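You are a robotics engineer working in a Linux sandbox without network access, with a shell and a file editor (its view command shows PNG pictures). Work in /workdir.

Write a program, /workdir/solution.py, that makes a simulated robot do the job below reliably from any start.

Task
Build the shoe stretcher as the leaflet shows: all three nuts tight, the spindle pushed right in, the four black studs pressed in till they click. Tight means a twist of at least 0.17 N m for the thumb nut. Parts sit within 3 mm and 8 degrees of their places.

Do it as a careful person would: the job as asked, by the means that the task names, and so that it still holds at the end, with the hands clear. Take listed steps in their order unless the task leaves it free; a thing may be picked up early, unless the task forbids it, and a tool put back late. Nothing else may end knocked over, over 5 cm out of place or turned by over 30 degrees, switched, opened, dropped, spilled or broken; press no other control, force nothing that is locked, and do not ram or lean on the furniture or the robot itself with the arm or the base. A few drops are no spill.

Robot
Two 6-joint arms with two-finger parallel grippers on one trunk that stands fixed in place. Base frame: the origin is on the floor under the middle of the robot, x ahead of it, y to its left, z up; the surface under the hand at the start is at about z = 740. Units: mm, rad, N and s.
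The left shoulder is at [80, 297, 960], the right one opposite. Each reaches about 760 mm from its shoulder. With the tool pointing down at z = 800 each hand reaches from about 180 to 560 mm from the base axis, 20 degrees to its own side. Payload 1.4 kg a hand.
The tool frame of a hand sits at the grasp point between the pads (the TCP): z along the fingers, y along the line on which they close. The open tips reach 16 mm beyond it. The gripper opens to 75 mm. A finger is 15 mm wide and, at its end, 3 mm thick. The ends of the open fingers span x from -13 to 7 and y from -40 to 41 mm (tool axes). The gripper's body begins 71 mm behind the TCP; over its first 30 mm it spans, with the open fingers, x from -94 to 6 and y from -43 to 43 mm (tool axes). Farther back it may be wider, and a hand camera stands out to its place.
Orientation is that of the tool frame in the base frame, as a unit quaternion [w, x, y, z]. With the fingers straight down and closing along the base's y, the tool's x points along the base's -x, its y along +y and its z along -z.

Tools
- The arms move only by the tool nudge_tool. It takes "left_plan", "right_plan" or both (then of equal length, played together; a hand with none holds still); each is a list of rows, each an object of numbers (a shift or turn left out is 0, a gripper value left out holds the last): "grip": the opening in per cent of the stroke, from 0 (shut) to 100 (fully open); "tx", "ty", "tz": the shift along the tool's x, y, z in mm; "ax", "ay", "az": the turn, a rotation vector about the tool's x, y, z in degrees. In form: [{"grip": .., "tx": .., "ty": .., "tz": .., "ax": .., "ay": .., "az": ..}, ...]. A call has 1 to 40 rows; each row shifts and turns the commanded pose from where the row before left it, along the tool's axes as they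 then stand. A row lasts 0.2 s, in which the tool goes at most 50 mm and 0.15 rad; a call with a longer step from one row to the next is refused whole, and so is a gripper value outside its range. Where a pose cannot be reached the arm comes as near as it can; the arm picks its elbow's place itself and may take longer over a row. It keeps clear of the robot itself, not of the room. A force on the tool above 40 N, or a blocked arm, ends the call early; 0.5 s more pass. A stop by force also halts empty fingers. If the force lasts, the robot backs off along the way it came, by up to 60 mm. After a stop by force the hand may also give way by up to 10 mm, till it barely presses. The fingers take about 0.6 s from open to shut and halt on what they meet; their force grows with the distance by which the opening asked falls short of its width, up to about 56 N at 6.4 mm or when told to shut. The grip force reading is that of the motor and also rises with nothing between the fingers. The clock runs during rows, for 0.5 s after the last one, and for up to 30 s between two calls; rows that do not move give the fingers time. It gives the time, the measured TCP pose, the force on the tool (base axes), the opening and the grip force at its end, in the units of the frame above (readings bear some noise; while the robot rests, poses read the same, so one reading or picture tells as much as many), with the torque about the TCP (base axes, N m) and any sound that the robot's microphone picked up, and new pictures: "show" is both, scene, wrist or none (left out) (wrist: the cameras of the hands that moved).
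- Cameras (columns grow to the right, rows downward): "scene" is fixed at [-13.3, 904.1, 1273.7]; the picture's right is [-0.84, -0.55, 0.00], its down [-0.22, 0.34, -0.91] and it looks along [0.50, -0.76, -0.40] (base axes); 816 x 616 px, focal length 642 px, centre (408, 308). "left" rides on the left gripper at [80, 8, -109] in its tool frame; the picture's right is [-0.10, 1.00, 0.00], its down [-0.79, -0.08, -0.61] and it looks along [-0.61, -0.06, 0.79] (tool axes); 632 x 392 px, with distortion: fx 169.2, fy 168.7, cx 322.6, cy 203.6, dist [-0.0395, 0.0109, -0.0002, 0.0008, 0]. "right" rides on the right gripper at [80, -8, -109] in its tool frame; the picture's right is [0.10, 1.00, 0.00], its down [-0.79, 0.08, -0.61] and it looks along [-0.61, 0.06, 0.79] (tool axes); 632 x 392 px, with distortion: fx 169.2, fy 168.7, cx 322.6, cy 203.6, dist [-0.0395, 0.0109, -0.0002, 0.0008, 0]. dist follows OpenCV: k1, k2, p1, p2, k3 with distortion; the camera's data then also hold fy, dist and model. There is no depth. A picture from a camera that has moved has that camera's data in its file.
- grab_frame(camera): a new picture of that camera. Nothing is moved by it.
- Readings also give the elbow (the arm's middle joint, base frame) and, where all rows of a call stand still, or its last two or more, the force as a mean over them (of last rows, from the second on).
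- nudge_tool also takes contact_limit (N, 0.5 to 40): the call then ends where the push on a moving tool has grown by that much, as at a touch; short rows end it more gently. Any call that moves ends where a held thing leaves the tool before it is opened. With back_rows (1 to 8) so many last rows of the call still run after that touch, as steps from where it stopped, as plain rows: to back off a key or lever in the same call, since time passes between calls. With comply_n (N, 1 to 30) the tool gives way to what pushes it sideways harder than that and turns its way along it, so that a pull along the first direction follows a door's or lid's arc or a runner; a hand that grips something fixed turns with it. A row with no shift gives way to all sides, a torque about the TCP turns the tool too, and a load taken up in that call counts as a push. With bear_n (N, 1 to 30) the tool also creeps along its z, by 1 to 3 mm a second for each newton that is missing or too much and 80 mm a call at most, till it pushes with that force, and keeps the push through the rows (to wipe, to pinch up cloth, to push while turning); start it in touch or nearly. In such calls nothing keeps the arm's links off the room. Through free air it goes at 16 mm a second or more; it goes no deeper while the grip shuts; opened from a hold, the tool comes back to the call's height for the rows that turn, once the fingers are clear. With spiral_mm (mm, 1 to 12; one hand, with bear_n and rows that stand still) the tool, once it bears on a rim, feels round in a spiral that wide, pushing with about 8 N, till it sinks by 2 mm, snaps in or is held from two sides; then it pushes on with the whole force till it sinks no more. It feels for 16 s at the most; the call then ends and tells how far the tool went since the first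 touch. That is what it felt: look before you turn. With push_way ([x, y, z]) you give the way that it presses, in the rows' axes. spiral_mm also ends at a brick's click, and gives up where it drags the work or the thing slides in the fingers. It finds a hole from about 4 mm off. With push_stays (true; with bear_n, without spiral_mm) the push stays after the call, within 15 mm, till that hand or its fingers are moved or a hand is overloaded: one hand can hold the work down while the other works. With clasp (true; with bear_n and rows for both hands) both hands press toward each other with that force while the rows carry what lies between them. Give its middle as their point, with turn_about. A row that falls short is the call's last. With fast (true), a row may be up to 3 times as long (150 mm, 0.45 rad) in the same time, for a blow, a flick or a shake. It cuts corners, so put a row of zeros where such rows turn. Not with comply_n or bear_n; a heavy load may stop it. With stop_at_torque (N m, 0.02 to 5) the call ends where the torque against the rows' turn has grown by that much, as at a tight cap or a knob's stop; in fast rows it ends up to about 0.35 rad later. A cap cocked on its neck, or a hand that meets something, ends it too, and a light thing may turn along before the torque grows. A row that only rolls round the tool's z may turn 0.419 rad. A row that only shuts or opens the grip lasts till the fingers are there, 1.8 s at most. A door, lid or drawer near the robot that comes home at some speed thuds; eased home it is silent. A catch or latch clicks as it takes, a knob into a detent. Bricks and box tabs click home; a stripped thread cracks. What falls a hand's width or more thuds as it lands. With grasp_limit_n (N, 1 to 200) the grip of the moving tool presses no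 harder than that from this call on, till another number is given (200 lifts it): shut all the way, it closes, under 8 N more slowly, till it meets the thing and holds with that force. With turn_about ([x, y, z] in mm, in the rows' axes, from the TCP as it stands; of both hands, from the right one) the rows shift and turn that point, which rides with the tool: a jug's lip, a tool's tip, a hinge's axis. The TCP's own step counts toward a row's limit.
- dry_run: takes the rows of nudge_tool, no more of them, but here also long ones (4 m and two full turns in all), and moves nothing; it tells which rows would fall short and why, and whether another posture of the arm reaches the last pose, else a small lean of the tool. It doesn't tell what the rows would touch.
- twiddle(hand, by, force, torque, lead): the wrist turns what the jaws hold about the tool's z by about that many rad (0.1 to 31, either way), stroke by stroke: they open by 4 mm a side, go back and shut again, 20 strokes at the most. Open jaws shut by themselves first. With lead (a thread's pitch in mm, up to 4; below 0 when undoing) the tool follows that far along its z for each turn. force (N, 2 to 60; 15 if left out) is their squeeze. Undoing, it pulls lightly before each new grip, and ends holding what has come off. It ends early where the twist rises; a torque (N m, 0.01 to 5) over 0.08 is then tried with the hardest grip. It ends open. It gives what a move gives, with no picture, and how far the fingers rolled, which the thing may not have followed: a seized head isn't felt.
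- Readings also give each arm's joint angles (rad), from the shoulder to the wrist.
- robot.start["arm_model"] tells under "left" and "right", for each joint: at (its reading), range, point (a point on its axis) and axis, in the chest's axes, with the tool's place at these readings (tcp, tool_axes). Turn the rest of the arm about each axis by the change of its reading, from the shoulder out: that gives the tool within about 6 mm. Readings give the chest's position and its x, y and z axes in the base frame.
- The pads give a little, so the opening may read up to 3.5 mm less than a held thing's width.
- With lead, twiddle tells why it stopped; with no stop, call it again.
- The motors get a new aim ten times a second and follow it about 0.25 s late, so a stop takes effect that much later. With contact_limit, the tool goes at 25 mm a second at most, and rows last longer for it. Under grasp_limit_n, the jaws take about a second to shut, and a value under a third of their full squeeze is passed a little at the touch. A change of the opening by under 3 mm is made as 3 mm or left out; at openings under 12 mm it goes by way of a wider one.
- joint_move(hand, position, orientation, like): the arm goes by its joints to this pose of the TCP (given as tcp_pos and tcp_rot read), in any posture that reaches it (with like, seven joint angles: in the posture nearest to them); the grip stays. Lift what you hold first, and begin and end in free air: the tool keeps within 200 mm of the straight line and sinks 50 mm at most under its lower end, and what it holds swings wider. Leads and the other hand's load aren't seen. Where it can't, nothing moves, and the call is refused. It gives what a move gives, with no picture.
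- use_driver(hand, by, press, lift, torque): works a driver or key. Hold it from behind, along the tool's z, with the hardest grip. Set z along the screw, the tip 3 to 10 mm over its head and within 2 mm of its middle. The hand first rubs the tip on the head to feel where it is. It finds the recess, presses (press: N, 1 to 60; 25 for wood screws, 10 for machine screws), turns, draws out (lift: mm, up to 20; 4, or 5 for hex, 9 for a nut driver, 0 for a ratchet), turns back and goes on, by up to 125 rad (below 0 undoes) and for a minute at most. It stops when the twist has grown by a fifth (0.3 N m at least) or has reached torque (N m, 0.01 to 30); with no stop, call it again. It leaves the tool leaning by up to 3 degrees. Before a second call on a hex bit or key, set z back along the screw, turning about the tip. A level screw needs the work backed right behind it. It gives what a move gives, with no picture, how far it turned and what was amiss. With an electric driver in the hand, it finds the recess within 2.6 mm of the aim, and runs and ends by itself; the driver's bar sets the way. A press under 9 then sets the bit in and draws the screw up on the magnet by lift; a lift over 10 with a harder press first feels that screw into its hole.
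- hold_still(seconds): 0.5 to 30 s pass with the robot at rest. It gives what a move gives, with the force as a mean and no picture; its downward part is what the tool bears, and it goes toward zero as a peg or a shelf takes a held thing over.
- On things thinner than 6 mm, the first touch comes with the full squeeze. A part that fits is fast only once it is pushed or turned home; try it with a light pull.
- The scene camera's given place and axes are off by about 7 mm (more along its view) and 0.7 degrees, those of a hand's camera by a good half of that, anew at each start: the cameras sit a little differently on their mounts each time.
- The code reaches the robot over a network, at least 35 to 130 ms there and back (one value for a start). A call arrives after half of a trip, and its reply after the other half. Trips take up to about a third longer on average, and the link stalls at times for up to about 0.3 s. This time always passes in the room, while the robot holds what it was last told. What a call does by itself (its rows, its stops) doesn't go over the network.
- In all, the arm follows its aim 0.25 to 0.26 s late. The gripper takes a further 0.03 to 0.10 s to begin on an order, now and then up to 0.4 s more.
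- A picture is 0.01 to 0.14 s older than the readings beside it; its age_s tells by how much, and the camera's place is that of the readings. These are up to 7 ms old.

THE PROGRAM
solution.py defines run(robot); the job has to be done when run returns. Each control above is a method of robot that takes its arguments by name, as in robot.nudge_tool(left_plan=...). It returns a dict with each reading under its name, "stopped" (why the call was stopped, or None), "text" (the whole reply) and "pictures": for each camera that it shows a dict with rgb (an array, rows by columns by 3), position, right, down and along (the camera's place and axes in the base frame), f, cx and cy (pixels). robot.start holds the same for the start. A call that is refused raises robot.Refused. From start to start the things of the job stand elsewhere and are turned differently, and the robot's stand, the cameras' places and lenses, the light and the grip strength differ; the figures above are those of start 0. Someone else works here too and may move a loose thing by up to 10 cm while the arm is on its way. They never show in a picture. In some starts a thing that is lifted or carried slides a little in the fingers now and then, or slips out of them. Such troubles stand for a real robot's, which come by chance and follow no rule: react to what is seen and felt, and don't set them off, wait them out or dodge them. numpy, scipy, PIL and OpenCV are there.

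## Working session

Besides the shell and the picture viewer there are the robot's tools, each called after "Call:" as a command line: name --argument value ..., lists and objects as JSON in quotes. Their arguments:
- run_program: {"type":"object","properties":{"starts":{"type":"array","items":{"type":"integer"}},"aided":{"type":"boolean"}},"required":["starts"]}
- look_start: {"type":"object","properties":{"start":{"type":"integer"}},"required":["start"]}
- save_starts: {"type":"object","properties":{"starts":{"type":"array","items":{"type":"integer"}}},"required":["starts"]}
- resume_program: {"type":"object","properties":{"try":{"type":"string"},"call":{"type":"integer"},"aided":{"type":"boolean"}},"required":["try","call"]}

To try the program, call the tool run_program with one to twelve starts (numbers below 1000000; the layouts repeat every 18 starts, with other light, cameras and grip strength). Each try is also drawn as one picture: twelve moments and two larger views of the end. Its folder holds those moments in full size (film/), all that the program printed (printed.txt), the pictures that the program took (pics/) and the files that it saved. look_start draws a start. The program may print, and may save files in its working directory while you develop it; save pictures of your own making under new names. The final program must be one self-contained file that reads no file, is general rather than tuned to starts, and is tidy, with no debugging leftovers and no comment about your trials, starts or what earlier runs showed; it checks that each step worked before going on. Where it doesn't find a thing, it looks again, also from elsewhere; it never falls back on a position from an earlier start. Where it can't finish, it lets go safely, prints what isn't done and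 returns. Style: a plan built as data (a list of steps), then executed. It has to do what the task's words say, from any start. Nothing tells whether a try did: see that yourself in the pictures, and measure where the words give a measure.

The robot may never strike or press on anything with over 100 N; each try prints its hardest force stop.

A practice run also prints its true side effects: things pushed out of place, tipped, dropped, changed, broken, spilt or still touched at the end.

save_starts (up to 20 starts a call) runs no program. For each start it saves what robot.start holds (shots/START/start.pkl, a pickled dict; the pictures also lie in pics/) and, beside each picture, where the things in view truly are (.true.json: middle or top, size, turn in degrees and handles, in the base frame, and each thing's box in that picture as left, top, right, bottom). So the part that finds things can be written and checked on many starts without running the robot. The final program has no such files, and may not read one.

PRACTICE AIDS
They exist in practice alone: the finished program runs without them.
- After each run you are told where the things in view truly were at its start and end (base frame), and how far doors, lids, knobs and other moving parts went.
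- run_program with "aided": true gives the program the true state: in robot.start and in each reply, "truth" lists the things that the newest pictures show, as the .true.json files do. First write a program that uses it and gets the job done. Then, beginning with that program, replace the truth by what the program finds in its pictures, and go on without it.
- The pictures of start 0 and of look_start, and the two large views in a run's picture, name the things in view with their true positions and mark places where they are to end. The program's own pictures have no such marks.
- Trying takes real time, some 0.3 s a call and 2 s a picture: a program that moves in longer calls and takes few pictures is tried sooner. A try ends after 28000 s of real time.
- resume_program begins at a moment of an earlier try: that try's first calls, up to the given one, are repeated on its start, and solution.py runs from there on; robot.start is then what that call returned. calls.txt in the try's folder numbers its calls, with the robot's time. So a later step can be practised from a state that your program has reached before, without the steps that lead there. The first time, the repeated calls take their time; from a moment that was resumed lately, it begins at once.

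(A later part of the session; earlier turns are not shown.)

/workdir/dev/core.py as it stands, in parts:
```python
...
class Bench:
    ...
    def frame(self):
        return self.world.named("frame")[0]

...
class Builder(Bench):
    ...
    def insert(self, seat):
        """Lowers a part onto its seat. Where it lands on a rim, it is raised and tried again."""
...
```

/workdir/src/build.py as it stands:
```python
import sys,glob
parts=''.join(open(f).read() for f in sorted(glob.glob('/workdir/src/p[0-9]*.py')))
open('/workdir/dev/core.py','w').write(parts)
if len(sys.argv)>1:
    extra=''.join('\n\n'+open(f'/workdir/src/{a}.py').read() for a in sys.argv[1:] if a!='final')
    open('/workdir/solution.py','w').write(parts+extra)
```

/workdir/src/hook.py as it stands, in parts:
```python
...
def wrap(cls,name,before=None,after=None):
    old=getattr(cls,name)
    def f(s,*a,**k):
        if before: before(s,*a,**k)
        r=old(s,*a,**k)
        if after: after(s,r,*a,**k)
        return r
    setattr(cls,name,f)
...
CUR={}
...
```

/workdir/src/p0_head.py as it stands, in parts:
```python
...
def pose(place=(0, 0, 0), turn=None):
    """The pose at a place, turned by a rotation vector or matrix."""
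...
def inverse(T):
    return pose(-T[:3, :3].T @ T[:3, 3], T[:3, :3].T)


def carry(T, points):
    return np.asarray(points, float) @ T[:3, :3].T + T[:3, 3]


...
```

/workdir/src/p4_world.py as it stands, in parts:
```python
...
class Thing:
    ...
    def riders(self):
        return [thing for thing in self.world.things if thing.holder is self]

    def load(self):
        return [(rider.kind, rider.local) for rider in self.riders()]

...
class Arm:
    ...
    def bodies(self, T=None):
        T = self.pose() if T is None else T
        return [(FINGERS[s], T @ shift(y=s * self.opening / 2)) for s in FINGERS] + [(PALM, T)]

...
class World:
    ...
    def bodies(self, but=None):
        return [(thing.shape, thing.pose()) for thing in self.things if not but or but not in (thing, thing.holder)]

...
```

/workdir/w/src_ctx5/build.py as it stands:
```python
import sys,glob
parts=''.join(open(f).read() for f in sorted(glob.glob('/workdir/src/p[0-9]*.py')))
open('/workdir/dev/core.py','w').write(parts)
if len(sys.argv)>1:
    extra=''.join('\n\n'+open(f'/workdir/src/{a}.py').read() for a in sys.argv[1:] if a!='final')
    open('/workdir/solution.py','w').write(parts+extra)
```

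```bash
cd /workdir; cat src/hook.py dev/t.sh dev/ed.py dev/rp.py; dev/t.sh 021_start2 660 730 190
```

```text
TR=open('trace.txt','a',buffering=1)
def tr(*a): print(*a,file=TR)
class Tap:
    def __init__(s,robot):
        s.robot=robot; s.start=robot.start; s.Refused=robot.Refused; s.n=0; s.last=robot.start; s.truth=list(robot.start.get('truth',[])); s.replay=getattr(robot,'__dict__',{}).get('replay')
        s.f=None if s.replay else open('log.pk','wb'); s.dump('start',{},robot.start)
    def dump(s,name,k,r):
        if s.f:
            r=dict(r); r['pictures']={c:{**p,'rgb':cv2.imencode('.png',np.asarray(p['rgb']),[16,1])[1]} for c,p in (r.get('pictures') or {}).items()}
            pickle.dump((s.n,name,k,r),s.f); s.f.flush()
    def __getattr__(s,name):
        def f(**k):
            try: r=getattr(s.robot,name)(**k)
            except s.Refused as e:
                s.n+=1; tr(f'#{s.n} REFUSED',name,e); s.dump(name,k,{'refused':str(e)}); raise
            s.n+=1; s.dump(name,k,r)
            if 'left_tcp_pos' in r: s.last=r
            if r.get('truth'): s.truth=r['truth']
            ex=[l for l in r['text'].split('\n') if l.strip() and not any(l.startswith(k) for k in ['t:','left_','right_','chest','left joints allow','right joints allow'])]
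            if ex and name!='grab_frame': tr('#%d'%s.n,name,' | '.join(ex)[:200])
            return r
        return f
def N(b): return '#%d'%(b.hands[0].robot.n if hasattr(b,'hands') else b.robot.n)
def wrap(cls,name,before=None,after=None):
    old=getattr(cls,name)
    def f(s,*a,**k):
        if before: before(s,*a,**k)
        r=old(s,*a,**k)
        if after: after(s,r,*a,**k)
        return r
    setattr(cls,name,f)
def overlay(h,view):
    w=h.world
    if os.environ.get('NOV'): return
    os.makedirs('v',exist_ok=True)
    cv2.imwrite('v/%04d.jpg'%h.robot.n,drawview(view,[(t.shape,t.pose()) for t in w.things if t.kind!='leaflet' and norm(t.middle()-view.pose[:3,3])<600],2,[b for a in w.arms for b in a.bodies()])[:560],[1,88])
def hstate(h): return f'F{h.force.round()} Mz{h.torque[2]:.2f} w{h.opening:.1f} lag{h.aim[:3,3]-h.reading[:3,3]}'
VIEWS=bool(os.environ.get('VIEWS'))
def miss(h,t):
    c=[u for u in h.robot.truth if NAMES.get(u['name'])==t.kind]
    if not c or t is not h.load: return ''
    u=min(c,key=lambda u:norm(t.middle()-u['centre'])); T=t.pose()
    return ' (dz%.0f tilt%.0f/%.0f)'%(t.middle()[2]-u['centre'][2],np.arccos(min(abs(T[2,2]),1))/DEG if t.kind!='spindle' else np.arcsin(T[2,0])/DEG,u['tilt'])
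def _looked(h,r,*wanted):
    tr(N(h),' look',h.name[0],' '.join(f'{t.kind}:{str(o)[0]}{t.score:.2f}'+miss(h,t) for t,o in zip(wanted,r)))
    if VIEWS or False in r: overlay(h,h.view)
wrap(Hand,'look',after=_looked)
def _observed(w,r,arm,view,kinds,fallen=False,area=None):
    tr(N(arm),' observe',kinds if len(kinds)<5 else 'all',fallen,' '.join(f'{t.kind[:5]}{t.score:.2f}' for t in w.things if t.kind in kinds and not t.holder))
    if VIEWS or len(kinds)<5: overlay(arm,view)
wrap(World,'observe',after=_observed)
def _chose(w,r,arm,view,t,poses,doubt):
    tr(N(arm),' choose',t.kind,r,'%.2f'%t.score,'moved',move_of(inverse(poses[0])@t.pose())/np.repeat([DEG,1],3))
    if VIEWS or not r: overlay(arm,view)
wrap(World,'choose',after=_chose)
wrap(World,'lose',before=lambda w,t:tr(N(w.arms[0]),' LOST',t.kind,show(t.pose())))
wrap(Routes,'first',after=lambda s,r:tr(N(r[0]),'plan',s.thing.kind,show(s.thing.pose()),r[0].name,showtool(s.thing.pose()@r[1].tool),'skew%.0f'%gap_between(r[1].tool,r[1].square)[1],'w%.0f o%.0f'%(r[1].width,r[2])))
wrap(Bench,'grasp',after=lambda b,r,h,t,g:tr(N(b),' grasped',t.kind,hstate(h),'off',(inverse(t.pose()@g.tool)@h.pose())[:3,3]))
wrap(Bench,'set_down',before=lambda b,h,T:tr(N(b),' set_down',h.load.kind,show(T)))
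wrap(Bench,'choose_site',after=lambda b,r:tr(N(b),' site',show(r)))
wrap(Builder,'height_on',after=lambda b,r,h,t,s:tr(N(b),' rests',t.kind,b.offset(t,s),'frame',show(b.frame().pose())))
CUR={}
def _drove(h,r,aims,pace,opening=None,**k):
    b,seat=CUR.get('b'),CUR.get('seat')
    if pace<25 and seat and b.world.named('frame'):
        t=h.load or next((t for t in b.frame().riders() if t.kind==seat.kind and norm(b.offset(t,seat)[:2])<5),None)
        if t and t.kind==seat.kind and (norm(b.offset(t,seat)[:2])<15 or t.kind=='spindle'): tr(N(h),'   ',hstate(h),'off',b.offset(t,seat),'yaw%.0f'%yaw_of(h.pose()@DOWN))
wrap(Hand,'drive',after=_drove)
class _P(pickle.Pickler):
    def persistent_id(s,o):
        if isinstance(o,Tap): return ('robot',)
        if isinstance(o,Shape):
            for k,v in SHAPES.items():
                if v is o: return ('shape',k)
        if isinstance(o,View): return ('none',)
        if isinstance(o,type) and globals().get(o.__name__) is o and o.__module__==Thing.__module__: return ('cls',o.__name__)
class _U(pickle.Unpickler):
    def persistent_load(s,p): return {'robot':lambda:s.robot,'shape':lambda:SHAPES[p[1]],'none':lambda:None,'cls':lambda:globals()[p[1]]}[p[0]]()
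def _key(r): return '/workdir/w/ck/%.1f_%.1f_%.1f.pkl'%(r['t'],sum(r['left_tcp_pos']),sum(r['right_tcp_pos']))
def unpack(tap,name):
    u=_U(open(name,'rb')); u.robot=tap; tap.n,number,attempt,b=u.load(); return number,attempt,b
def carry_out(builder,name,operation,*details,first=0):
    tap=builder.hands[0].robot; CUR.update(b=builder,seat=details[0] if details else None)
    for builder.setbacks in range(first,ATTEMPTS):
        number=[s[0] for s in PLAN].index(name)
        tr(f'=== #{tap.n} t{tap.last["t"]:.0f} cpu{time.process_time():.0f}',name,builder.setbacks)
        if not tap.replay:
            os.makedirs('ck',exist_ok=True)
            for fn in (_key(tap.last),'ck/%04d.pkl'%tap.n):
                with open(fn,'wb') as f: _P(f).dump((tap.n,number,builder.setbacks,builder))
        try:
            if builder.setbacks: builder.recover()
            operation(builder,*details); return True
        except Trouble as trouble:
            tr(N(builder),'SETBACK',trouble); print(N(builder),name,':',trouble)
    return False
def run(robot,ck=None):
    tap=Tap(robot); number=attempt=0
    if not ck and tap.start['t']:
        num=lambda n:np.array(os.path.basename(n)[:-4].split('_'),float)
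        ck='/workdir/w/ck/'+min(os.listdir('/workdir/w/ck'),key=lambda n:np.abs(num(n)-num(_key(tap.start))).sum()); print('restored',ck[14:],_key(tap.start)[14:])
    if ck: number,attempt,builder=unpack(tap,ck)
    else: builder=Builder(tap)
    for step in PLAN[number:STOP_AT]:
        if not carry_out(builder,*step,first=attempt): print('NOT DONE from',step[0]); break
        attempt=0
    else: print('ALL DONE')
    builder.withdraw(); print('t',tap.last['t'],'calls',tap.n,'cpu',round(time.process_time()))
STOP_AT=None
#!/bin/bash
# t.sh run from to : trace lines between call numbers, compact
awk -v a=$2 -v b=$3 '{n=$1; if($1=="===")n=$2; sub("#","",n); if(n+0>=a&&n+0<=b)print}' /workdir/runs/$1/trace.txt | sed 's/  */ /g; s/\[ /[/g; s/ \]/]/g; s/\. / /g; s/\.\]/]/g' | cut -c1-${4:-140}
def sub(p,*pairs):
    p='/workdir/src/'+p; s=open(p).read()
    for a,b in pairs:
        if isinstance(a,tuple):
            i=s.index(a[0]); j=s.index(a[1],i) if a[1] else len(s); s=s[:i]+b+s[j:]
        else:
            assert s.count(a)==1,(p,a,s.count(a)); s=s.replace(a,b)
    open(p,'w').write(s)
# offline replay of a run from a checkpoint with the current dev build: rp.py run ck [python snippet file]
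import sys,os; sys.path.insert(0,'/workdir/dev'); import lg
run_,ck=sys.argv[1],int(sys.argv[2]); os.makedirs('/workdir/w/rp',exist_ok=True); os.chdir('/workdir/w/rp')
if os.path.exists('trace.txt'): os.remove('trace.txt')
exec(open('/workdir/solution.py').read())
LOG=lg.load(run_,True); fake=lg.Fake(LOG,ck)
def truth_at(n,kind): return [t for e in LOG if e[0]==n for t in e[3].get('truth',[]) if NAMES.get(t['name'])==kind]
if len(sys.argv)>3: exec(open(os.path.join('/workdir',sys.argv[3])).read())
try: run(fake,f'/workdir/runs/{run_}/ck/{ck:04d}.pkl' if ck else None)
except SystemExit as e: print(e)
#660 F[1 1 6] Mz0.24 w21.8 lag[2.2 -1.2 -20.2] off [-0.4 -0.4 -0.1] yaw-29
#661 F[-2 -2 1] Mz-0.04 w21.8 lag[1 0.2 0.8] off [-0.4 -0.4 -0.1] yaw-28
#662 F[-1 -1 0] Mz-0.02 w31.9 lag[-0.6 -0.8 -0.8] off [-0.4 -0.4 -0.1] yaw-28
#663 F[1 1 -2] Mz-0.01 w31.9 lag[-0 0.2 3.5] off [-0.4 -0.4 -0.1] yaw-28
=== #663 t942 cpu84 push the spindle in 0
#663 plan spindle [465 179 764] y-83 left [463 194 772] z[0 0 -1] yaw-83 skew0 w8 o32
#667 look l board:T0.76 spindle:T0.72
#669 look l spindle:T0.73
#671 grasped spindle F[0 0 1] Mz0.02 w7.0 lag[-2 0.2 -1.4] off [-0.7 1 -0]
#672 F[-0 -0 -2] Mz-0.04 w7.0 lag[1.8 -1 5.9] off [-123.4 168.7 20.6] yaw-82
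#673 look l spindle:T0.70 (dz0 tilt-1/9)
#676 look l frame:N0.72 spindle:T0.73 (dz-0 tilt-0/10)
#677 F[0 1 -0] Mz0.02 w7.0 lag[0 -0.8 0] off [-195.7 -0.1 -0.1] yaw-82
#678 look l frame:N0.72 spindle:T0.70 (dz-0 tilt-0/10)
#679 F[-1 1 -1] Mz0.00 w7.0 lag[0.9 -2.6 0.5] off [-170.6 -0.7 -0.6] yaw-82
#680 look l frame:N0.72 spindle:T0.70 (dz0 tilt-0/10)
#681 F[-1 2 0] Mz0.02 w7.0 lag[-0.1 -1.3 0.1] off [-89.1 -0.1 -0.1] yaw-82
#682 look l frame:N0.72 spindle:T0.71 (dz1 tilt0/10)
#684 plan spindle [298 122 759] y-82 left [284 225 763] z[-0 -0 -1] yaw-82 skew0 w24 o48
#687 look l frame:T0.58 spindle:T0.68
#689 look l spindle:T0.61
#691 grasped spindle F[1 1 1] Mz-0.02 w24.4 lag[-0.7 1 -0.8] off [-0.6 0.2 0.7]
#692 look l frame:N0.60 spindle:T0.60 (dz1 tilt2/10)
#693 F[-0 1 1] Mz-0.02 w24.4 lag[1 -1.6 -0.1] off [-45.9 -0.9 0.1] yaw-82
#694 look l frame:T0.60 spindle:T0.69 (dz1 tilt-0/9)
#695 F[-0 1 1] Mz-0.02 w24.4 lag[1.3 -3.4 -1.7] off [-7.3 -0.7 0.7] yaw-82
#696 look l frame:T0.51 spindle:T0.69 (dz-0 tilt2/9)
#697 F[0 2 -4] Mz0.04 w24.4 lag[2.3 -6.4 0.8] off [3.3 0 -2.4] yaw-82
#700 look l frame:T0.72 spindle:T0.85
=== #700 t994 cpu96 press the rear stud into the right toe block 0
#700 plan stud [201 -229 748] y114 right [204 -229 771] z[-0.3 -0 -1] yaw9 skew0 w16 o40
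#704 look r rack:T0.90 stud:T0.97
#706 look r stud:T0.98
#708 grasped stud F[-0 0 0] Mz0.00 w14.5 lag[-2 0.1 -1.9] off [-0.5 -0.1 -0.5]
#710 look r stud:T0.92 (dz-1 tilt0/1)
#713 look r frame:T0.72 stud:T0.81 (dz-1 tilt0/1)
#714 F[-1 0 1] Mz-0.02 w14.5 lag[0.2 -1.3 -1] off [-1.5 -0.2 13.1] yaw113
#715 look r frame:T0.74 stud:T0.73 (dz-1 tilt0/1)
#716 F[-2 -4 1] Mz0.01 w14.5 lag[-0.1 -0.1 -1.7] off [1 0.1 0.2] yaw113
#717 F[-1 0 5] Mz-0.02 w14.5 lag[-0.6 -1 -9.1] off [0.2 0.7 -0.4] yaw113
#718 F[-3 -1 8] Mz-0.02 w14.5 lag[-1.2 -0.7 -12.6] off [0.6 1.3 -0.8] yaw113
#719 F[-3 -1 10] Mz0.02 w14.5 lag[-0.8 -1.2 -16.3] off [0.3 1 -1.1] yaw113
#720 F[-3 0 12] Mz-0.01 w14.5 lag[-1.1 -1 -20.2] off [0.6 1.2 -1.2] yaw113
#721 F[-3 0 14] Mz-0.02 w14.5 lag[-1.1 -1.2 -23.9] off [0.4 1.3 -1.5] yaw113
#722 F[-5 2 16] Mz-0.01 w14.5 lag[-0.9 -1.3 -27.5] off [0.4 1.2 -1.8] yaw113
#723 F[-4 1 16] Mz0.00 w14.5 lag[-0.6 -1.4 -31.4] off [0.4 0.9 -1.9] yaw114
#724 F[-5 1 20] Mz0.01 w14.5 lag[-0.4 -1.6 -35] off [0.3 0.9 -2.3] yaw114
#725 F[-7 3 22] Mz-0.05 w14.5 lag[-0.3 -1.5 -38.7] off [0.7 0.9 -2.5] yaw113
#726 F[-0 1 -0] Mz-0.02 w14.5 lag[-0.8 -0.6 0.3] off [0.9 0.6 2.4] yaw113
#726 SETBACK a stud did not click
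=== #726 t1030 cpu100 press the rear stud into the right toe block 1
#726 SETBACK there is nowhere to take the stud
=== #726 t1030 cpu101 press the rear stud into the right toe block 2
#726 SETBACK there is nowhere to take the stud
=== #726 t1030 cpu102 press the rear stud into the right toe block 3
#726 SETBACK there is nowhere to take the stud
=== #726 t1030 cpu103 press the rear stud into the right toe block 4
#726 SETBACK there is nowhere to take the stud
=== #726 t1030 cpu104 press the rear stud into the right toe block 5
#726 SETBACK there is nowhere to take the stud
```

```bash
cd /workdir; dev/t.sh 021_start2 279 420 120; cat dev/lg.py; cat runs/021_start2/printed.txt | tail -20; ls runs/021_start2 runs/021_start2/film
```

```text
#279 look l frame:T0.73
#279 choose link True 0.69 moved [-0.1 -0 0 -0 -0 0]
#279 rests link [0 0 0] frame [317 -12 740] y-82
=== #279 t434 cpu49 tighten the right nut 0
#279 plan nut [331 -202 740] y1 right [331 -202 760] z[0 0 -1] yaw1 skew0 w23 o47
#283 look r nut:T0.89
#285 look r nut:T0.88
#287 grasped nut F[-1 1 -0] Mz0.00 w21.5 lag[-0.4 -0 -0.2] off [-0.6 -0.1 1.6]
#289 look r nut:T0.86 (dz-0 tilt1/1)
#292 look r frame:T0.77 nut:T0.87 (dz-1 tilt0/0)
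#293 F[-1 0 1] Mz-0.02 w21.5 lag[-0.8 -0.8 -1.1] off [-0.6 0.8 19.1] yaw37
#294 look r frame:T0.77 nut:T0.83 (dz-1 tilt0/0)
#295 F[-1 1 0] Mz0.01 w21.5 lag[-0.2 -1.3 -0.6] off [-0.4 0.3 4.8] yaw37
#296 F[0 2 2] Mz0.04 w21.5 lag[-0.3 -1.6 -4.4] off [-0.7 0.3 4.6] yaw37
#299 look r frame:T0.78
#299 choose nut True 0.85 moved [-0.2 0 0 0 0.3 -0.1]
#299 rests nut [-0.2 -0.1 5.9] frame [317 -13 740] y-82
#302 look r frame:T0.75 nut:T0.79
#303 F[-0 -1 -0] Mz-0.04 w32.5 lag[-0.4 -0.2 -3.2] off [-0.3 -0.1 5.8] yaw147
#306 look r frame:T0.74 nut:T0.91
#307 F[-1 -0 1] Mz-0.01 w31.6 lag[-1 0.9 -0.7] off [-0.3 -0.1 5] yaw147
#311 look r frame:T0.75 nut:T0.83
#312 F[2 0 0] Mz0.04 w31.6 lag[-1.1 -0.4 -1.8] off [-0.3 -0.1 4.4] yaw147
#315 look r frame:T0.76 nut:T0.90
#316 F[0 1 0] Mz0.00 w31.9 lag[-0.2 0 0.9] off [-0.3 -0.2 3.7] yaw147
#320 look r frame:T0.75 nut:T0.83
#321 F[-0 -1 -0] Mz0.00 w31.6 lag[0.1 -0 -0.1] off [-0.3 -0.2 3.2] yaw147
#324 look r frame:T0.75 nut:T0.87
#325 F[-2 -2 1] Mz-0.05 w31.6 lag[-0.4 -0.6 -0.7] off [-0.3 -0.3 2.5] yaw147
#329 look r frame:T0.76 nut:T0.85
#330 F[-0 1 1] Mz0.00 w31.9 lag[-0.6 0.5 -0.9] off [-0.3 -0.3 1.9] yaw147
#333 look r frame:T0.76 nut:T0.86
#334 F[1 -0 1] Mz-0.01 w32.5 lag[0.1 1.1 -0.2] off [-0.3 -0.4 1.3] yaw147
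#335 F[-3 -2 14] Mz0.02 w21.5 lag[0.1 0.3 -21.1] off [-0.3 -0.4 1.3] yaw147
#336 F[-2 -1 12] Mz0.05 w21.5 lag[-0.1 1.3 -21.1] off [-0.3 -0.4 1.3] yaw131
#337 F[-1 0 12] Mz0.07 w21.5 lag[-0.2 1 -21.3] off [-0.3 -0.4 1.3] yaw116
#338 F[-4 -2 12] Mz0.00 w21.5 lag[-0.3 0.9 -21] off [-0.3 -0.4 1.3] yaw100
#339 F[-3 -1 10] Mz0.07 w21.5 lag[-0.2 0.8 -21.1] off [-0.3 -0.4 1.3] yaw84
#340 F[-1 0 10] Mz0.00 w21.5 lag[-0.1 0.8 -20.9] off [-0.3 -0.4 1.3] yaw68
#341 F[-1 2 10] Mz0.07 w21.5 lag[-0.1 0.7 -20.9] off [-0.3 -0.4 1.3] yaw52
#342 F[-2 -2 10] Mz0.07 w21.5 lag[-0.2 0.6 -20.9] off [-0.3 -0.4 1.3] yaw36
#343 F[0 -1 9] Mz0.05 w21.5 lag[-0 0.6 -20.5] off [-0.3 -0.4 1.3] yaw20
#344 F[1 1 13] Mz0.05 w21.5 lag[-0 0.3 -20.7] off [-0.3 -0.4 1.3] yaw4
#345 F[2 -1 12] Mz0.07 w21.5 lag[0.4 -0.1 -20.6] off [-0.3 -0.4 1.3] yaw-12
#346 F[0 -3 13] Mz0.08 w21.5 lag[0.9 -0.6 -20.3] off [-0.3 -0.4 1.3] yaw-28
#347 F[1 -1 13] Mz0.08 w21.5 lag[-0.3 -0 -20.2] off [-0.3 -0.4 1.3] yaw-44
#348 F[2 -2 14] Mz0.04 w21.5 lag[0.6 -0.8 -20.1] off [-0.3 -0.4 1.3] yaw-52
#349 F[-0 -0 0] Mz-0.01 w21.5 lag[1.2 -0.5 0.5] off [-0.3 -0.4 1.3] yaw-50
#352 look r frame:T0.77 nut:T0.91
#353 F[1 1 0] Mz0.07 w31.6 lag[0.4 0.3 0.7] off [-0.4 -0.4 0.6] yaw147
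#354 F[-3 -2 13] Mz0.03 w21.8 lag[-0.1 0.4 -20.4] off [-0.4 -0.4 0.6] yaw147
#355 F[-2 -2 11] Mz0.05 w21.8 lag[-0.3 1 -20.2] off [-0.4 -0.4 0.6] yaw131
#356 F[-2 -1 11] Mz0.06 w21.8 lag[-0.3 1 -20.4] off [-0.4 -0.4 0.6] yaw116
#357 F[-1 2 11] Mz0.06 w21.8 lag[-0.5 1 -20.6] off [-0.4 -0.4 0.6] yaw100
#358 F[-0 -1 11] Mz0.06 w21.8 lag[-0.4 0.5 -20.4] off [-0.4 -0.4 0.6] yaw84
#359 F[-1 0 11] Mz0.02 w21.8 lag[-0.2 0.6 -20.3] off [-0.4 -0.4 0.6] yaw68
#360 F[0 -0 11] Mz0.07 w21.8 lag[-0.3 0.6 -20.3] off [-0.4 -0.4 0.6] yaw52
#361 F[-0 -1 10] Mz0.08 w21.8 lag[0.3 -0.1 -20.5] off [-0.4 -0.4 0.6] yaw36
#362 F[1 -1 10] Mz0.08 w21.8 lag[-0.1 -0 -20.3] off [-0.4 -0.4 0.6] yaw20
#363 F[-0 -1 10] Mz0.07 w21.8 lag[0.1 -0.1 -20.2] off [-0.4 -0.4 0.6] yaw4
#364 F[1 0 12] Mz0.03 w21.8 lag[-0.6 0.3 -20] off [-0.4 -0.4 0.6] yaw-12
#365 F[-1 -3 10] Mz0.05 w21.8 lag[0.2 -0.2 -19.6] off [-0.4 -0.4 0.6] yaw-28
#366 F[1 -2 13] Mz0.05 w21.8 lag[0.2 -0.4 -19.6] off [-0.4 -0.4 0.6] yaw-44
#367 F[-1 -1 13] Mz0.05 w21.8 lag[0.3 -0.4 -19.4] off [-0.4 -0.4 0.6] yaw-52
#368 F[-0 0 -0] Mz0.02 w21.8 lag[0.8 -0.1 1.4] off [-0.4 -0.4 0.6] yaw-50
#371 look r frame:T0.76 nut:T0.88
#372 F[0 0 -0] Mz0.01 w31.6 lag[-0 0.5 0.1] off [-0.4 -0.4 -0.1] yaw147
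#373 F[-2 -2 14] Mz0.01 w21.5 lag[-0.3 0.2 -20.6] off [-0.4 -0.4 -0.1] yaw147
#374 F[-2 -3 12] Mz0.05 w21.5 lag[-0.6 1.1 -20.5] off [-0.4 -0.4 -0.1] yaw131
#375 F[-1 0 14] Mz0.07 w21.5 lag[-0.1 1.3 -20.3] off [-0.4 -0.4 -0.1] yaw116
#376 F[-2 1 10] Mz0.03 w21.5 lag[0.3 1.3 -20.4] off [-0.4 -0.4 -0.1] yaw100
#377 F[-0 2 11] Mz0.06 w21.5 lag[-0.2 1.2 -20.5] off [-0.4 -0.4 -0.1] yaw84
#378 F[-0 -0 12] Mz0.05 w21.5 lag[-0.1 1.1 -20.3] off [-0.4 -0.4 -0.1] yaw68
#379 F[-1 -0 12] Mz0.08 w21.5 lag[0.1 1 -20.2] off [-0.4 -0.4 -0.1] yaw52
#380 F[-1 -1 12] Mz0.04 w21.5 lag[0.6 0.4 -20.3] off [-0.4 -0.4 -0.1] yaw36
#381 F[1 -1 12] Mz0.04 w21.5 lag[0.5 0.3 -20.2] off [-0.4 -0.4 -0.1] yaw20
#382 F[0 -0 12] Mz0.02 w21.8 lag[0.7 -0 -20.2] off [-0.4 -0.4 -0.1] yaw4
#383 F[1 -1 12] Mz0.05 w21.8 lag[0.9 -0.3 -19.9] off [-0.4 -0.4 -0.1] yaw-12
#384 F[-0 -2 12] Mz0.05 w21.8 lag[1 -0.7 -19.8] off [-0.4 -0.4 -0.1] yaw-28
#385 F[1 -1 12] Mz0.06 w21.5 lag[0.1 -0.1 -19.8] off [-0.4 -0.4 -0.1] yaw-44
#386 F[-1 -3 13] Mz0.04 w21.8 lag[0.4 -0.4 -19.5] off [-0.4 -0.4 -0.1] yaw-52
#387 F[2 1 0] Mz0.01 w21.8 lag[0.8 -0.6 0.9] off [-0.4 -0.4 -0.1] yaw-50
#390 look r frame:T0.76 nut:T0.91
#391 F[0 -1 2] Mz0.07 w31.6 lag[0.2 -0.4 -0.2] off [-0.4 -0.4 -0.4] yaw147
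#392 F[-2 -1 14] Mz0.02 w21.5 lag[-0.1 0.2 -20.8] off [-0.4 -0.4 -0.4] yaw147
#393 F[-2 -1 12] Mz0.07 w21.5 lag[-0.5 0.8 -20.8] off [-0.4 -0.4 -0.4] yaw131
#394 F[-0 -1 11] Mz0.05 w21.5 lag[-0.4 0.7 -20.9] off [-0.4 -0.4 -0.4] yaw115
#395 F[-4 -2 11] Mz0.03 w21.5 lag[-0.6 0.7 -20.8] off [-0.4 -0.4 -0.4] yaw100
#396 F[-4 -2 11] Mz0.01 w21.5 lag[-0.3 0.7 -20.6] off [-0.4 -0.4 -0.4] yaw84
#397 F[-3 -1 11] Mz0.05 w21.5 lag[-0.2 0.6 -20.6] off [-0.4 -0.4 -0.4] yaw68
#398 F[-0 -0 12] Mz0.08 w21.5 lag[-0.4 0.5 -20.7] off [-0.4 -0.4 -0.4] yaw52
#399 F[-2 -1 10] Mz0.02 w21.5 lag[-0.4 0.5 -20.6] off [-0.4 -0.4 -0.4] yaw36
#400 F[1 0 12] Mz0.06 w21.5 lag[-0.5 0.4 -20.5] off [-0.4 -0.4 -0.4] yaw20
#401 F[3 1 12] Mz0.11 w21.5 lag[-0.3 0.3 -20.5] off [-0.4 -0.4 -0.4] yaw4
#402 F[-1 -1 11] Mz0.04 w21.5 lag[0 -0.1 -20.4] off [-0.4 -0.4 -0.4] yaw-1
#403 F[1 -1 12] Mz0.06 w21.5 lag[-0.6 0.1 -20.3] off [-0.4 -0.4 -0.4] yaw-17
#404 F[0 -3 13] Mz0.11 w21.5 lag[-0.1 -0.3 -20] off [-0.4 -0.4 -0.4] yaw-32
#405 F[1 -2 12] Mz0.11 w21.5 lag[0 -0.4 -19.9] off [-0.4 -0.4 -0.4] yaw-37
#406 F[0 -2 13] Mz0.18 w21.5 lag[0.3 -0.5 -19.9] off [-0.4 -0.4 -0.4] yaw-42
#407 F[-1 -3 14] Mz0.18 w21.5 lag[-0 -0.5 -19.8] off [-0.4 -0.4 -0.4] yaw-46
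#408 F[-2 -4 12] Mz0.20 w21.5 lag[0.1 -0.4 -19.6] off [-0.4 -0.4 -0.4] yaw-50
#409 F[-0 -1 0] Mz0.04 w21.5 lag[0.8 -0.4 1.1] off [-0.4 -0.4 -0.4] yaw-50
#412 look r frame:T0.76 nut:T0.90
#413 F[1 0 1] Mz-0.02 w31.6 lag[-0.3 1 -0.4] off [-0.3 -0.4 -0.8] yaw147
#414 F[-2 -0 14] Mz0.03 w21.5 lag[-1 1.1 -21.2] off [-0.3 -0.4 -0.8] yaw147
#415 F[-3 -3 12] Mz0.34 w21.5 lag[-0.9 1.4 -20.6] off [-0.3 -0.4 -0.8] yaw133
#416 F[-0 2 0] Mz-0.08 w21.5 lag[-0.6 1.1 -0.1] off [-0.3 -0.4 -0.8] yaw134
#417 F[-0 0 -0] Mz-0.01 w31.6 lag[-1.1 1.4 0.5] off [-0.3 -0.4 -0.8] yaw134
#418 F[1 0 -1] Mz-0.01 w31.6 lag[-0.6 0.6 1] off [-0.3 -0.4 -0.8] yaw134
=== #418 t614 cpu60 tighten the left nut 0
#418 plan nut [338 -251 740] y11 right [338 -251 761] z[0 -0 -1] yaw11 skew0 w23 o47
import pickle,cv2,numpy as np
def load(run,pics=False):
    out=[]
    with open(f'/workdir/runs/{run}/log.pk','rb') as f:
        while True:
            try: e=pickle.load(f)
            except EOFError: break
            if pics:
                for p in (e[3].get('pictures') or {}).values(): p['rgb']=cv2.imdecode(p['rgb'],-1)
            out.append(e)
    return out
class Fake:
    """replays logged replies in order, from after call n"""
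    class Refused(Exception): pass
    def __init__(s,log,n=0):
        s.log=[e for e in log if e[0]>n]; s.replay=True; s.start=[e for e in log if e[0]<=n and 't' in e[3]][-1][3]
    def __getattr__(s,name):
        def f(**k):
            if not s.log: raise SystemExit('log ended')
            e=s.log.pop(0)
            if e[1]!=name: raise SystemExit(f'log diverges at {e[0]}: {e[1]} vs {name}')
            if 'refused' in e[3]: raise s.Refused(e[3]['refused'])
            return e[3]
        return f
#209 fit the bearing : the bearing did not go in
#726 press the rear stud into the right toe block : a stud did not click
#726 press the rear stud into the right toe block : there is nowhere to take the stud
#726 press the rear stud into the right toe block : there is nowhere to take the stud
#726 press the rear stud into the right toe block : there is nowhere to take the stud
#726 press the rear stud into the right toe block : there is nowhere to take the stud
#726 press the rear stud into the right toe block : there is nowhere to take the stud
NOT DONE from press the rear stud into the right toe block
While withdrawing: there is nowhere to take the stud.
t 1043.7 calls 728 cpu 106
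runs/021_start2:
calls.txt
ck
film
film.png
log.pk
pics
printed.txt
solution.py
trace.txt
v

runs/021_start2/film:
00_0s.png
01_38s.png
02_74s.png
03_121s.png
04_170s.png
05_240s.png
06_373s.png
07_517s.png
08_672s.png
09_785s.png
10_921s.png
11_1044s.png
```

```bash
cd /workdir; export OMP_NUM_THREADS=1; cat > w/q.py <<'E'
import sys; sys.path.insert(0,'/workdir/dev'); import lg
L=lg.load('021_start2')
for n,name,k,r in L:
    if 712<=n<=728:
        print(n,name,[ (t['name'][:8],t['centre'],t.get('tilt')) for t in r.get('truth',[]) if 'stud' in t['name']], r.get('right_tcp_pos'), r.get('right_gripper_width'))
print(L[722][3]['text'])
for n,name,k,r in L:
    if 'heard' in r.get('text',''): print(n,[l for l in r['text'].split('\n') if 'heard' in l])
print(L[715][3]['truth'])
E
python w/q.py; grep -rn "snap" runs/01[0-7]*/printed.txt | head; cat dev/pic.py
```

```text
712 nudge_tool [('pressure', [298.0, -92.0, 806.0], 1), ('pressure', [213.0, -265.0, 758.0], 0), ('pressure', [228.0, -297.0, 758.0], 0), ('pressure', [243.0, -330.0, 758.0], 0)] [293.0, -88.2, 821.3] 14.5
713 grab_frame [('pressure', [298.0, -92.0, 806.0], 1), ('pressure', [213.0, -265.0, 758.0], 0), ('pressure', [228.0, -297.0, 758.0], 0), ('pressure', [243.0, -330.0, 758.0], 0)] None None
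714 nudge_tool [('pressure', [299.0, -91.0, 797.0], 1), ('pressure', [213.0, -265.0, 758.0], 0), ('pressure', [228.0, -297.0, 758.0], 0), ('pressure', [243.0, -330.0, 758.0], 0)] [294.2, -86.8, 812.4] 14.5
715 grab_frame [('pressure', [299.0, -91.0, 797.0], 1), ('pressure', [213.0, -265.0, 758.0], 0), ('pressure', [228.0, -297.0, 758.0], 0), ('pressure', [243.0, -330.0, 758.0], 0)] None None
716 nudge_tool [('pressure', [299.0, -92.0, 784.0], 1), ('pressure', [213.0, -265.0, 758.0], 0), ('pressure', [228.0, -297.0, 758.0], 0), ('pressure', [243.0, -330.0, 758.0], 0)] [295.0, -89.0, 799.4] 14.5
717 nudge_tool [('pressure', [299.0, -92.0, 784.0], 1), ('pressure', [213.0, -265.0, 758.0], 0), ('pressure', [228.0, -297.0, 758.0], 0), ('pressure', [243.0, -330.0, 758.0], 0)] [295.5, -88.1, 798.8] 14.5
718 nudge_tool [('pressure', [299.0, -92.0, 784.0], 1), ('pressure', [213.0, -265.0, 758.0], 0), ('pressure', [228.0, -297.0, 758.0], 0), ('pressure', [243.0, -330.0, 758.0], 0)] [296.1, -88.4, 798.3] 14.5
719 nudge_tool [('pressure', [300.0, -92.0, 784.0], 2), ('pressure', [213.0, -265.0, 758.0], 0), ('pressure', [228.0, -297.0, 758.0], 0), ('pressure', [243.0, -330.0, 758.0], 0)] [295.7, -87.9, 798.0] 14.5
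720 nudge_tool [('pressure', [300.0, -92.0, 784.0], 2), ('pressure', [213.0, -265.0, 758.0], 0), ('pressure', [228.0, -297.0, 758.0], 0), ('pressure', [243.0, -330.0, 758.0], 0)] [296.0, -88.1, 797.9] 14.5
721 nudge_tool [('pressure', [300.0, -92.0, 784.0], 2), ('pressure', [213.0, -265.0, 758.0], 0), ('pressure', [228.0, -297.0, 758.0], 0), ('pressure', [243.0, -330.0, 758.0], 0)] [296.0, -87.9, 797.6] 14.5
722 nudge_tool [('pressure', [300.0, -92.0, 784.0], 2), ('pressure', [213.0, -265.0, 758.0], 0), ('pressure', [228.0, -297.0, 758.0], 0), ('pressure', [243.0, -330.0, 758.0], 0)] [295.8, -87.8, 797.2] 14.5
723 nudge_tool [('pressure', [300.0, -92.0, 784.0], 2), ('pressure', [213.0, -265.0, 758.0], 0), ('pressure', [228.0, -297.0, 758.0], 0), ('pressure', [243.0, -330.0, 758.0], 0)] [295.5, -87.7, 797.1] 14.5
724 nudge_tool [('pressure', [300.0, -92.0, 784.0], 3), ('pressure', [213.0, -265.0, 758.0], 0), ('pressure', [228.0, -297.0, 758.0], 0), ('pressure', [243.0, -330.0, 758.0], 0)] [295.3, -87.5, 796.7] 14.5
725 nudge_tool [('pressure', [300.0, -92.0, 784.0], 3), ('pressure', [213.0, -265.0, 758.0], 0), ('pressure', [228.0, -297.0, 758.0], 0), ('pressure', [243.0, -330.0, 758.0], 0)] [295.2, -87.6, 796.4] 14.5
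726 nudge_tool [('pressure', [300.0, -92.0, 786.0], 2), ('pressure', [213.0, -265.0, 758.0], 0), ('pressure', [228.0, -297.0, 758.0], 0), ('pressure', [243.0, -330.0, 758.0], 0)] [295.7, -88.5, 801.4] 14.5
727 joint_move [('pressure', [299.0, -92.0, 786.0], 1), ('pressure', [213.0, -265.0, 758.0], 0), ('pressure', [228.0, -297.0, 758.0], 0), ('pressure', [243.0, -330.0, 758.0], 0)] [295.5, -88.8, 801.2] 14.5
728 nudge_tool [('pressure', [228.0, -502.0, 934.0], 14), ('pressure', [213.0, -265.0, 758.0], 0), ('pressure', [228.0, -297.0, 758.0], 0), ('pressure', [243.0, -330.0, 758.0], 0)] [227.4, -503.4, 948.4] 14.5
t: 1025.5
left_tcp_pos: [233.3, 496.2, 950.3]
left_tcp_rot: [-0.01, -0.359, 0.933, 0.001]
left_force: [0.6, -1.4, -1.2]
left_ft_torque: [0.02, 0.01, -0.05]
left_gripper_width: 38.3
left_gripper_force: 0.0
left_joint angles: [-0.826, 0.15, 0.0, 1.785, 1.223, 1.581, -0.093]
left_elbow: [100.0, 344.0, 1221.1]
right_tcp_pos: [295.8, -87.8, 797.2]
right_tcp_rot: [0.069, 0.816, -0.562, 0.117]
right_force: [-4.9, 1.5, 16.2]
right_ft_torque: [0.07, 0.08, -0.01]
right_gripper_width: 14.5
right_gripper_force: 54.1
right_joint angles: [0.967, 0.602, 0.0, 1.888, 0.792, 1.805, -0.953]
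right_elbow: [155.9, -160.0, 1178.0]
right joints allow a turn about the tool's z of: [3.142, -1.047]
chest position: [-0.4, 0.1, 960.0]
chest axes: [[1.0, 0.0, 0.0003], [0.0, 1.0, -0.0001], [-0.0003, 0.0001, 1.0]]
[{'name': 'stretcher frame', 'centre': [314.0, -17.0, 766.0], 'size': [216.0, 61.0, 51.0], 'yaw': -82.0, 'tilt': 0, 'foot_top_z': [740.0, 791.0]}, {'name': 'left toe block', 'centre': [347.0, -93.0, 762.0], 'size': [132.0, 41.0, 37.0], 'yaw': -82.0, 'tilt': 0, 'foot_top_z': [744.0, 781.0]}, {'name': 'right toe block', 'centre': [304.0, -99.0, 762.0], 'size': [132.0, 41.0, 37.0], 'yaw': -83.0, 'tilt': 0, 'foot_top_z': [744.0, 781.0]}, {'name': 'brass bearing', 'centre': [318.0, -44.0, 759.0], 'size': [22.0, 20.0, 30.0], 'yaw': -83.0, 'tilt': 0, 'foot_top_z': [744.0, 774.0]}, {'name': 'wedge', 'centre': [324.0, -88.0, 764.0], 'size': [27.0, 24.0, 40.0], 'yaw': -82.0, 'tilt': 0, 'foot_top_z': [744.0, 784.0]}, {'name': 'heel block', 'centre': [301.0, 74.0, 761.0], 'size': [36.0, 50.0, 34.0], 'yaw': -82.0, 'tilt': 0, 'foot_top_z': [744.0, 778.0]}, {'name': 'link plate', 'centre': [318.0, -44.0, 777.0], 'size': [24.0, 64.0, 4.0], 'yaw': 98.0, 'tilt': 0, 'foot_top_z': [775.0, 779.0]}, {'name': 'spindle', 'centre': [308.0, 29.0, 758.0], 'size': [240.0, 26.0, 26.0], 'yaw': -82.0, 'tilt': 9, 'foot_top_z': [743.0, 773.0]}, {'name': 'pressure stud', 'centre': [299.0, -91.0, 797.0], 'size': [16.0, 16.0, 20.0], 'yaw': 36.0, 'tilt': 1, 'foot_top_z': [787.0, 807.0]}, {'name': 'pressure stud', 'centre': [213.0, -265.0, 758.0], 'size': [16.0, 16.0, 20.0], 'yaw': -66.0, 'tilt': 0, 'foot_top_z': [748.0, 768.0]}, {'name': 'pressure stud', 'centre': [228.0, -297.0, 758.0], 'size': [16.0, 16.0, 20.0], 'yaw': -66.0, 'tilt': 0, 'foot_top_z': [748.0, 768.0]}, {'name': 'pressure stud',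 'centre': [243.0, -330.0, 758.0], 'size': [16.0, 16.0, 20.0], 'yaw': -66.0, 'tilt': 0, 'foot_top_z': [748.0, 768.0]}, {'name': 'thumb nut', 'centre': [294.0, -47.0, 786.0], 'size': [23.0, 23.0, 14.0], 'yaw': -81.0, 'tilt': 0, 'foot_top_z': [779.0, 793.0]}, {'name': 'thumb nut', 'centre': [342.0, -40.0, 786.0], 'size': [23.0, 23.0, 14.0], 'yaw': -111.0, 'tilt': 0, 'foot_top_z': [779.0, 793.0]}, {'name': 'thumb nut', 'centre': [315.0, 74.0, 785.0], 'size': [23.0, 23.0, 14.0], 'yaw': -25.0, 'tilt': 0, 'foot_top_z': [778.0, 792.0]}, {'name': 'plug block', 'centre': [220.0, -281.0, 747.0], 'size': [150.0, 40.0, 14.0], 'yaw': -66.0, 'tilt': 0, 'foot_top_z': [740.0, 754.0]}]
runs/016_start2/printed.txt:44:   #250 nudge_tool heard: snap
# usage: pic.py run n1 n2 ... [-c x0,y0,x1,y1] [-s scale] [-w cols]
import sys,cv2,numpy as np; sys.path.insert(0,'/workdir/dev'); import lg
a=sys.argv[1:]; opt={'-c':'190,60,450,260','-s':'2.4','-w':'2'}
for k in list(opt):
    if k in a: i=a.index(k); opt[k]=a[i+1]; del a[i:i+2]
x0,y0,x1,y1=map(int,opt['-c'].split(',')); sc=float(opt['-s']); ims=[]; L=None
for n in a:
    if '_' in n: L={e[0]:e for e in lg.load(n) if e[3].get('pictures')}; continue
    e=L[min(L,key=lambda m:abs(m-int(n)))]
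    im=cv2.imdecode(list(e[3]['pictures'].values())[0]['rgb'],-1)[y0:y1,x0:x1,::-1]
    im=cv2.resize(im,None,fx=sc,fy=sc,interpolation=cv2.INTER_CUBIC); cv2.putText(im,str(e[0]),(3,18),0,.6,(0,0,255),2); ims.append(im)
w=min(int(opt['-w']),len(ims)); ims+=[ims[0]*0]*(-len(ims)%w)
cv2.imwrite('/workdir/w/a.jpg',np.vstack([np.hstack(ims[i:i+w]) for i in range(0,len(ims),w)]),[1,90])
```

View /workdir/runs/021_start2/film.png

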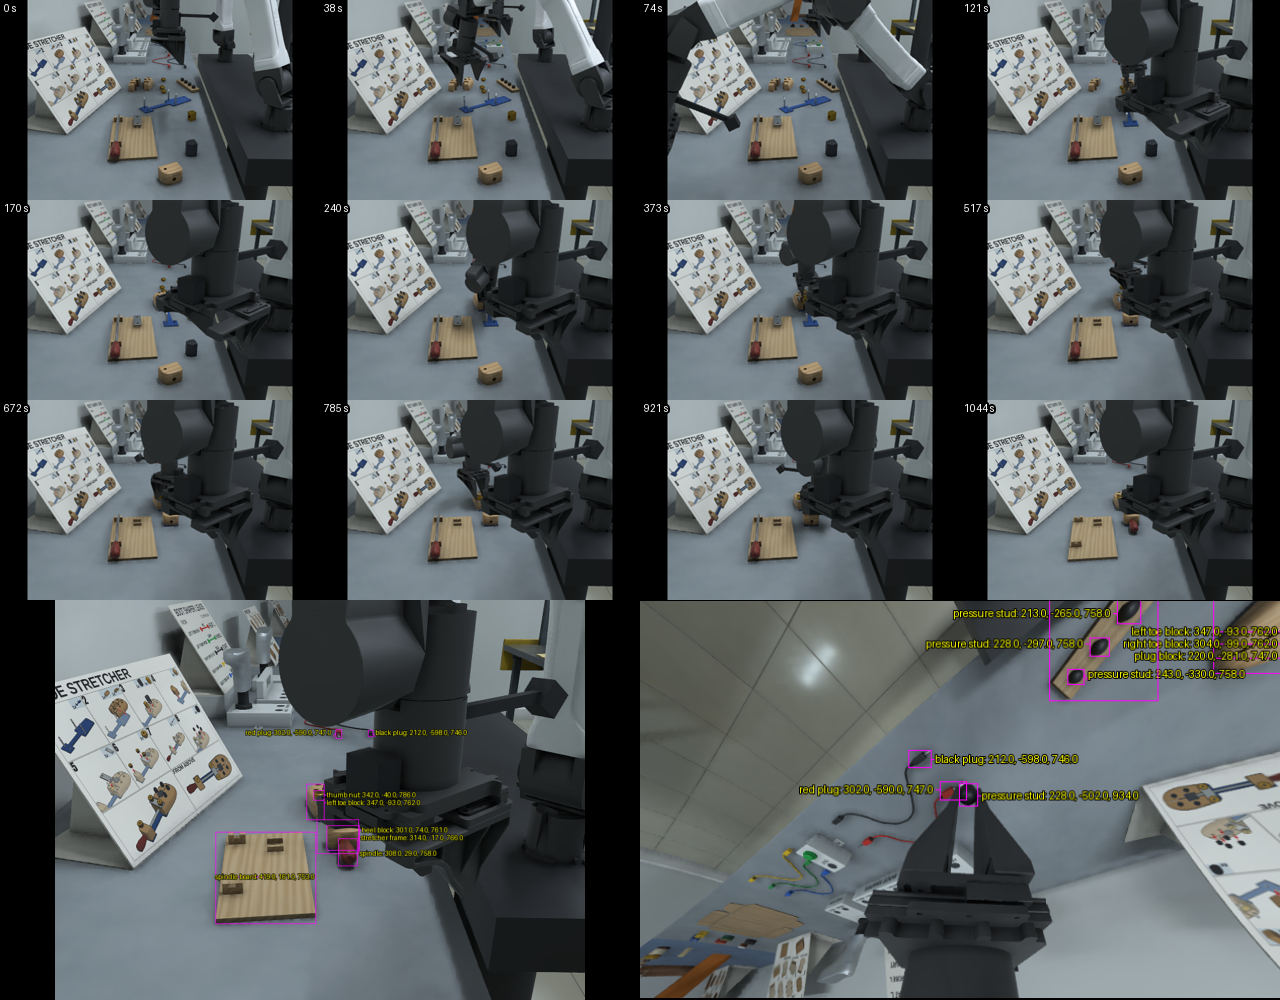

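```bash
cd /workdir; export OMP_NUM_THREADS=1; sed -n 25,60p runs/016_start2/printed.txt | cut -c1-200; cat > w/s1.py <<'E'
def _dr(h,r,aims,pace,opening=None,**k):
    if h.robot.n in (716,722):
        b=CUR['b']; toe=[t for t in b.frame().riders() if t.kind=='right toe'][0]
        T=inverse(toe.pose())@h.pose(); print('tool in toe',T.round(2)); print('stud in toe',(inverse(toe.pose())@h.load.pose()).round(2))
        for sh,F in h.bodies()[:2]:
            P=carry(inverse(toe.pose())@F,sh.points); P=P[P[:,2]<45]
            d=np.min([ (P@pl[:,:3].T+pl[:,3]).max(1) for pl in toe.shape.planes],axis=0); i=d.argmin(); print('finger gap',d[i].round(2),P[i].round(1))
wrap(Hand,'drive',after=_dr)
E
python build.py 2>/dev/null; cd src && python build.py lab hook; cd ..; python dev/rp.py 021_start2 700 w/s1.py 2>&1 | head -40; python dev/pic.py 021_start2 713 715 -c 250,90,400,230 -s 4
```

```text
#231 step t399.1 rolllag 0.6 yaw 66 F[ 0.   0.7 10.1] M[-0.21  0.13  0.01] w21.8 a-r[ -0.2  -0.9 -21.3]
#232 step t400.5 rolllag 0.5 yaw 56 F[-1.1 -2.1 11.1] M[0.12 0.19 0.03] w21.8 a-r[ -0.5  -1.1 -21.2]
#233 step t401.9 rolllag 0.7 yaw 46 F[ 0.   0.7 11.4] M[-0.21  0.16  0.06] w21.8 a-r[ -0.7  -1.7 -21.3]
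   look#235 r ['frame', 'nut'] T:0.67 T:0.86
   centre [-0.65 -0.8   1.03] ([291.0, -34.0, 786.0], -66.0) [([314.0, -6.0, 766.0], -88.0)]
=== checkpoint s_nut2 call 238
   look#239 r ['stud'] T:0.97
#241 at grasp F[ 0.2  1.1 -0.2] M[-0.03  0.   -0.02] w31.6 a-r[-1.2 -1.2 -1.1] off [-0.27 -0.01 -0.27  0.21  0.71  0.42]
   look#243 r ['stud'] T:0.93
#243 lifted F[-0.9 -0.1 -0.7] M[ 0.01 -0.04  0.  ] w14.5 a-r[ 1.  -0.6  0.3]
  in hand [-0.16  0.01 -0.4   0.28  0.06  0.73]
   look#244 r ['frame', 'stud'] F:0.50 T:0.88
   look#245 r ['frame', 'stud'] F:0.41 T:0.83
#245 hover F[0.  0.6 0.7] M[0.   0.01 0.02] w14.5 a-r[-0.1 -2.2 -3.2] off [-0.32 -0.51  0.42  2.35 -0.51 14.24]
#246 enter F[ 0.6 -0.3  0.8] M[ 0.03  0.03 -0.02] w14.5 a-r[-0.1 -1.5 -3.4] off [-0.15 -0.19  0.24 -0.03 -0.01  2.38]
True
#247 press F[0.2 0.4 4.6] M[ 0.02  0.07 -0.01] w14.5 a-r[-0.1 -2.  -7.3] off [-0.31 -0.18  0.32  0.42 -0.11  0.25]
#248 press F[-0.9 -0.5  7.6] M[0.01 0.04 0.  ] w14.5 a-r[ -0.4  -1.7 -12.9] off [-0.31 -0.18  0.24  0.1  -0.4  -0.16]
#249 press F[-1.9 -2.3 11.8] M[0.01 0.03 0.02] w14.5 a-r[ -0.5  -1.4 -18.4] off [-0.31 -0.18  0.07 -0.22 -0.5  -0.66]
   #250 nudge_tool heard: snap
#250 press F[-1.9 -0.7 15.2] M[ 0.01  0.07 -0.02] w14.5 a-r[ -0.7  -1.2 -22.9] off [-0.14  0.13  0.06 -0.58 -0.64 -2.17]
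#251 press F[-3.3 -0.3 17.9] M[0.13 0.03 0.02] w14.5 a-r[ -0.6  -1.3 -28.8] off [-0.22  0.06  0.06 -0.45 -0.58 -2.28]
#252 press F[-3.2  0.  20.3] M[0.09 0.08 0.06] w14.5 a-r[ -0.4  -1.6 -34.5] off [-0.29  0.31  0.06 -0.26 -0.43 -2.59]
#253 press F[-4.  -1.7 24.7] M[0.16 0.05 0.04] w14.5 a-r[ -0.5  -1.4 -40.1] off [-0.29  0.47  0.06 -0.53 -0.52 -2.99]
#254 press F[-5.2 -1.3 30.5] M[0.2  0.06 0.01] w14.5 a-r[ -0.2  -1.6 -45.6] off [-0.68  0.73  0.07 -0.46 -0.4  -3.51]
   look#257 r ['frame', 'stud'] T:0.61 T:0.87
[-0.55  0.34  0.06  0.32 -0.23 -0.33] [([199.0, -231.0, 758.0], -66.0), ([291.0, -79.0, 783.0], 26.0)]
=== checkpoint s_stud call 258
   look#260 l ['spindle'] T:0.72
#262 at grasp F[-1.1 -0.1  0.4] M[-0.01  0.    0.03] w36.0 a-r[-1.5 -0.7 -2.5] off [-0.32 -0.3  -0.24  0.29  1.22 -1.  ]
   look#264 l ['spindle'] T:0.68
#264 lifted F[-3.6  2.  -0.7] M[-0.02 -0.06  0.  ] w7.0 a-r[ 3.4 -1.   6.1]
  in hand [ 0.01  0.75 -0.4   1.51 -0.07  1.1 ]
   look#265 l ['frame', 'spindle'] N:0.00 T:0.72
   look#266 l ['frame', 'spindle'] N:0.00 T:0.69
#266 before F[-0.2 -0.7  1.5] M[0.03 0.03 0.01] w7.0 a-r[0.4 0.6 0.2] off [  -0.08   -0.39    0.06 -189.47   -0.4    -0.  ]
tool in toe [[  0.9   0.3   0.2 -10.4]
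 [  0.2  -1.    0.1  -3.8]
 [  0.2   0.   -1.   53.4]
 [  0.    0.    0.    1. ]]
stud in toe [[ 0.5  0.9  0.  -7. ]
 [-0.9  0.5  0.  -3. ]
 [-0.  -0.   1.  29.3]
 [ 0.   0.   0.   1. ]]
finger gap 2.22 [ -8.3 -10.8  37. ]
finger gap 1.66 [-13.    3.8  36.7]
tool in toe [[  0.9   0.3   0.3 -11.5]
 [  0.3  -1.    0.1  -3. ]
 [  0.3  -0.   -1.   51.3]
 [  0.    0.    0.    1. ]]
stud in toe [[ 0.5  0.9 -0.  -7.6]
 [-0.9  0.5 -0.  -1.9]
 [-0.   0.   1.  27.3]
 [ 0.   0.   0.   1. ]]
finger gap 0.72 [-6.3 -9.1 35.6]
finger gap -0.5 [-13.9   4.7  34.6]
#726 press the rear stud into the right toe block : a stud did not click
#726 press the rear stud into the right toe block : there is nowhere to take the stud
#726 press the rear stud into the right toe block : there is nowhere to take the stud
#726 press the rear stud into the right toe block : there is nowhere to take the stud
#726 press the rear stud into the right toe block : there is nowhere to take the stud
#726 press the rear stud into the right toe block : there is nowhere to take the stud
NOT DONE from press the rear stud into the right toe block
While withdrawing: there is nowhere to take the stud.
t 1043.7 calls 728 cpu 14
```

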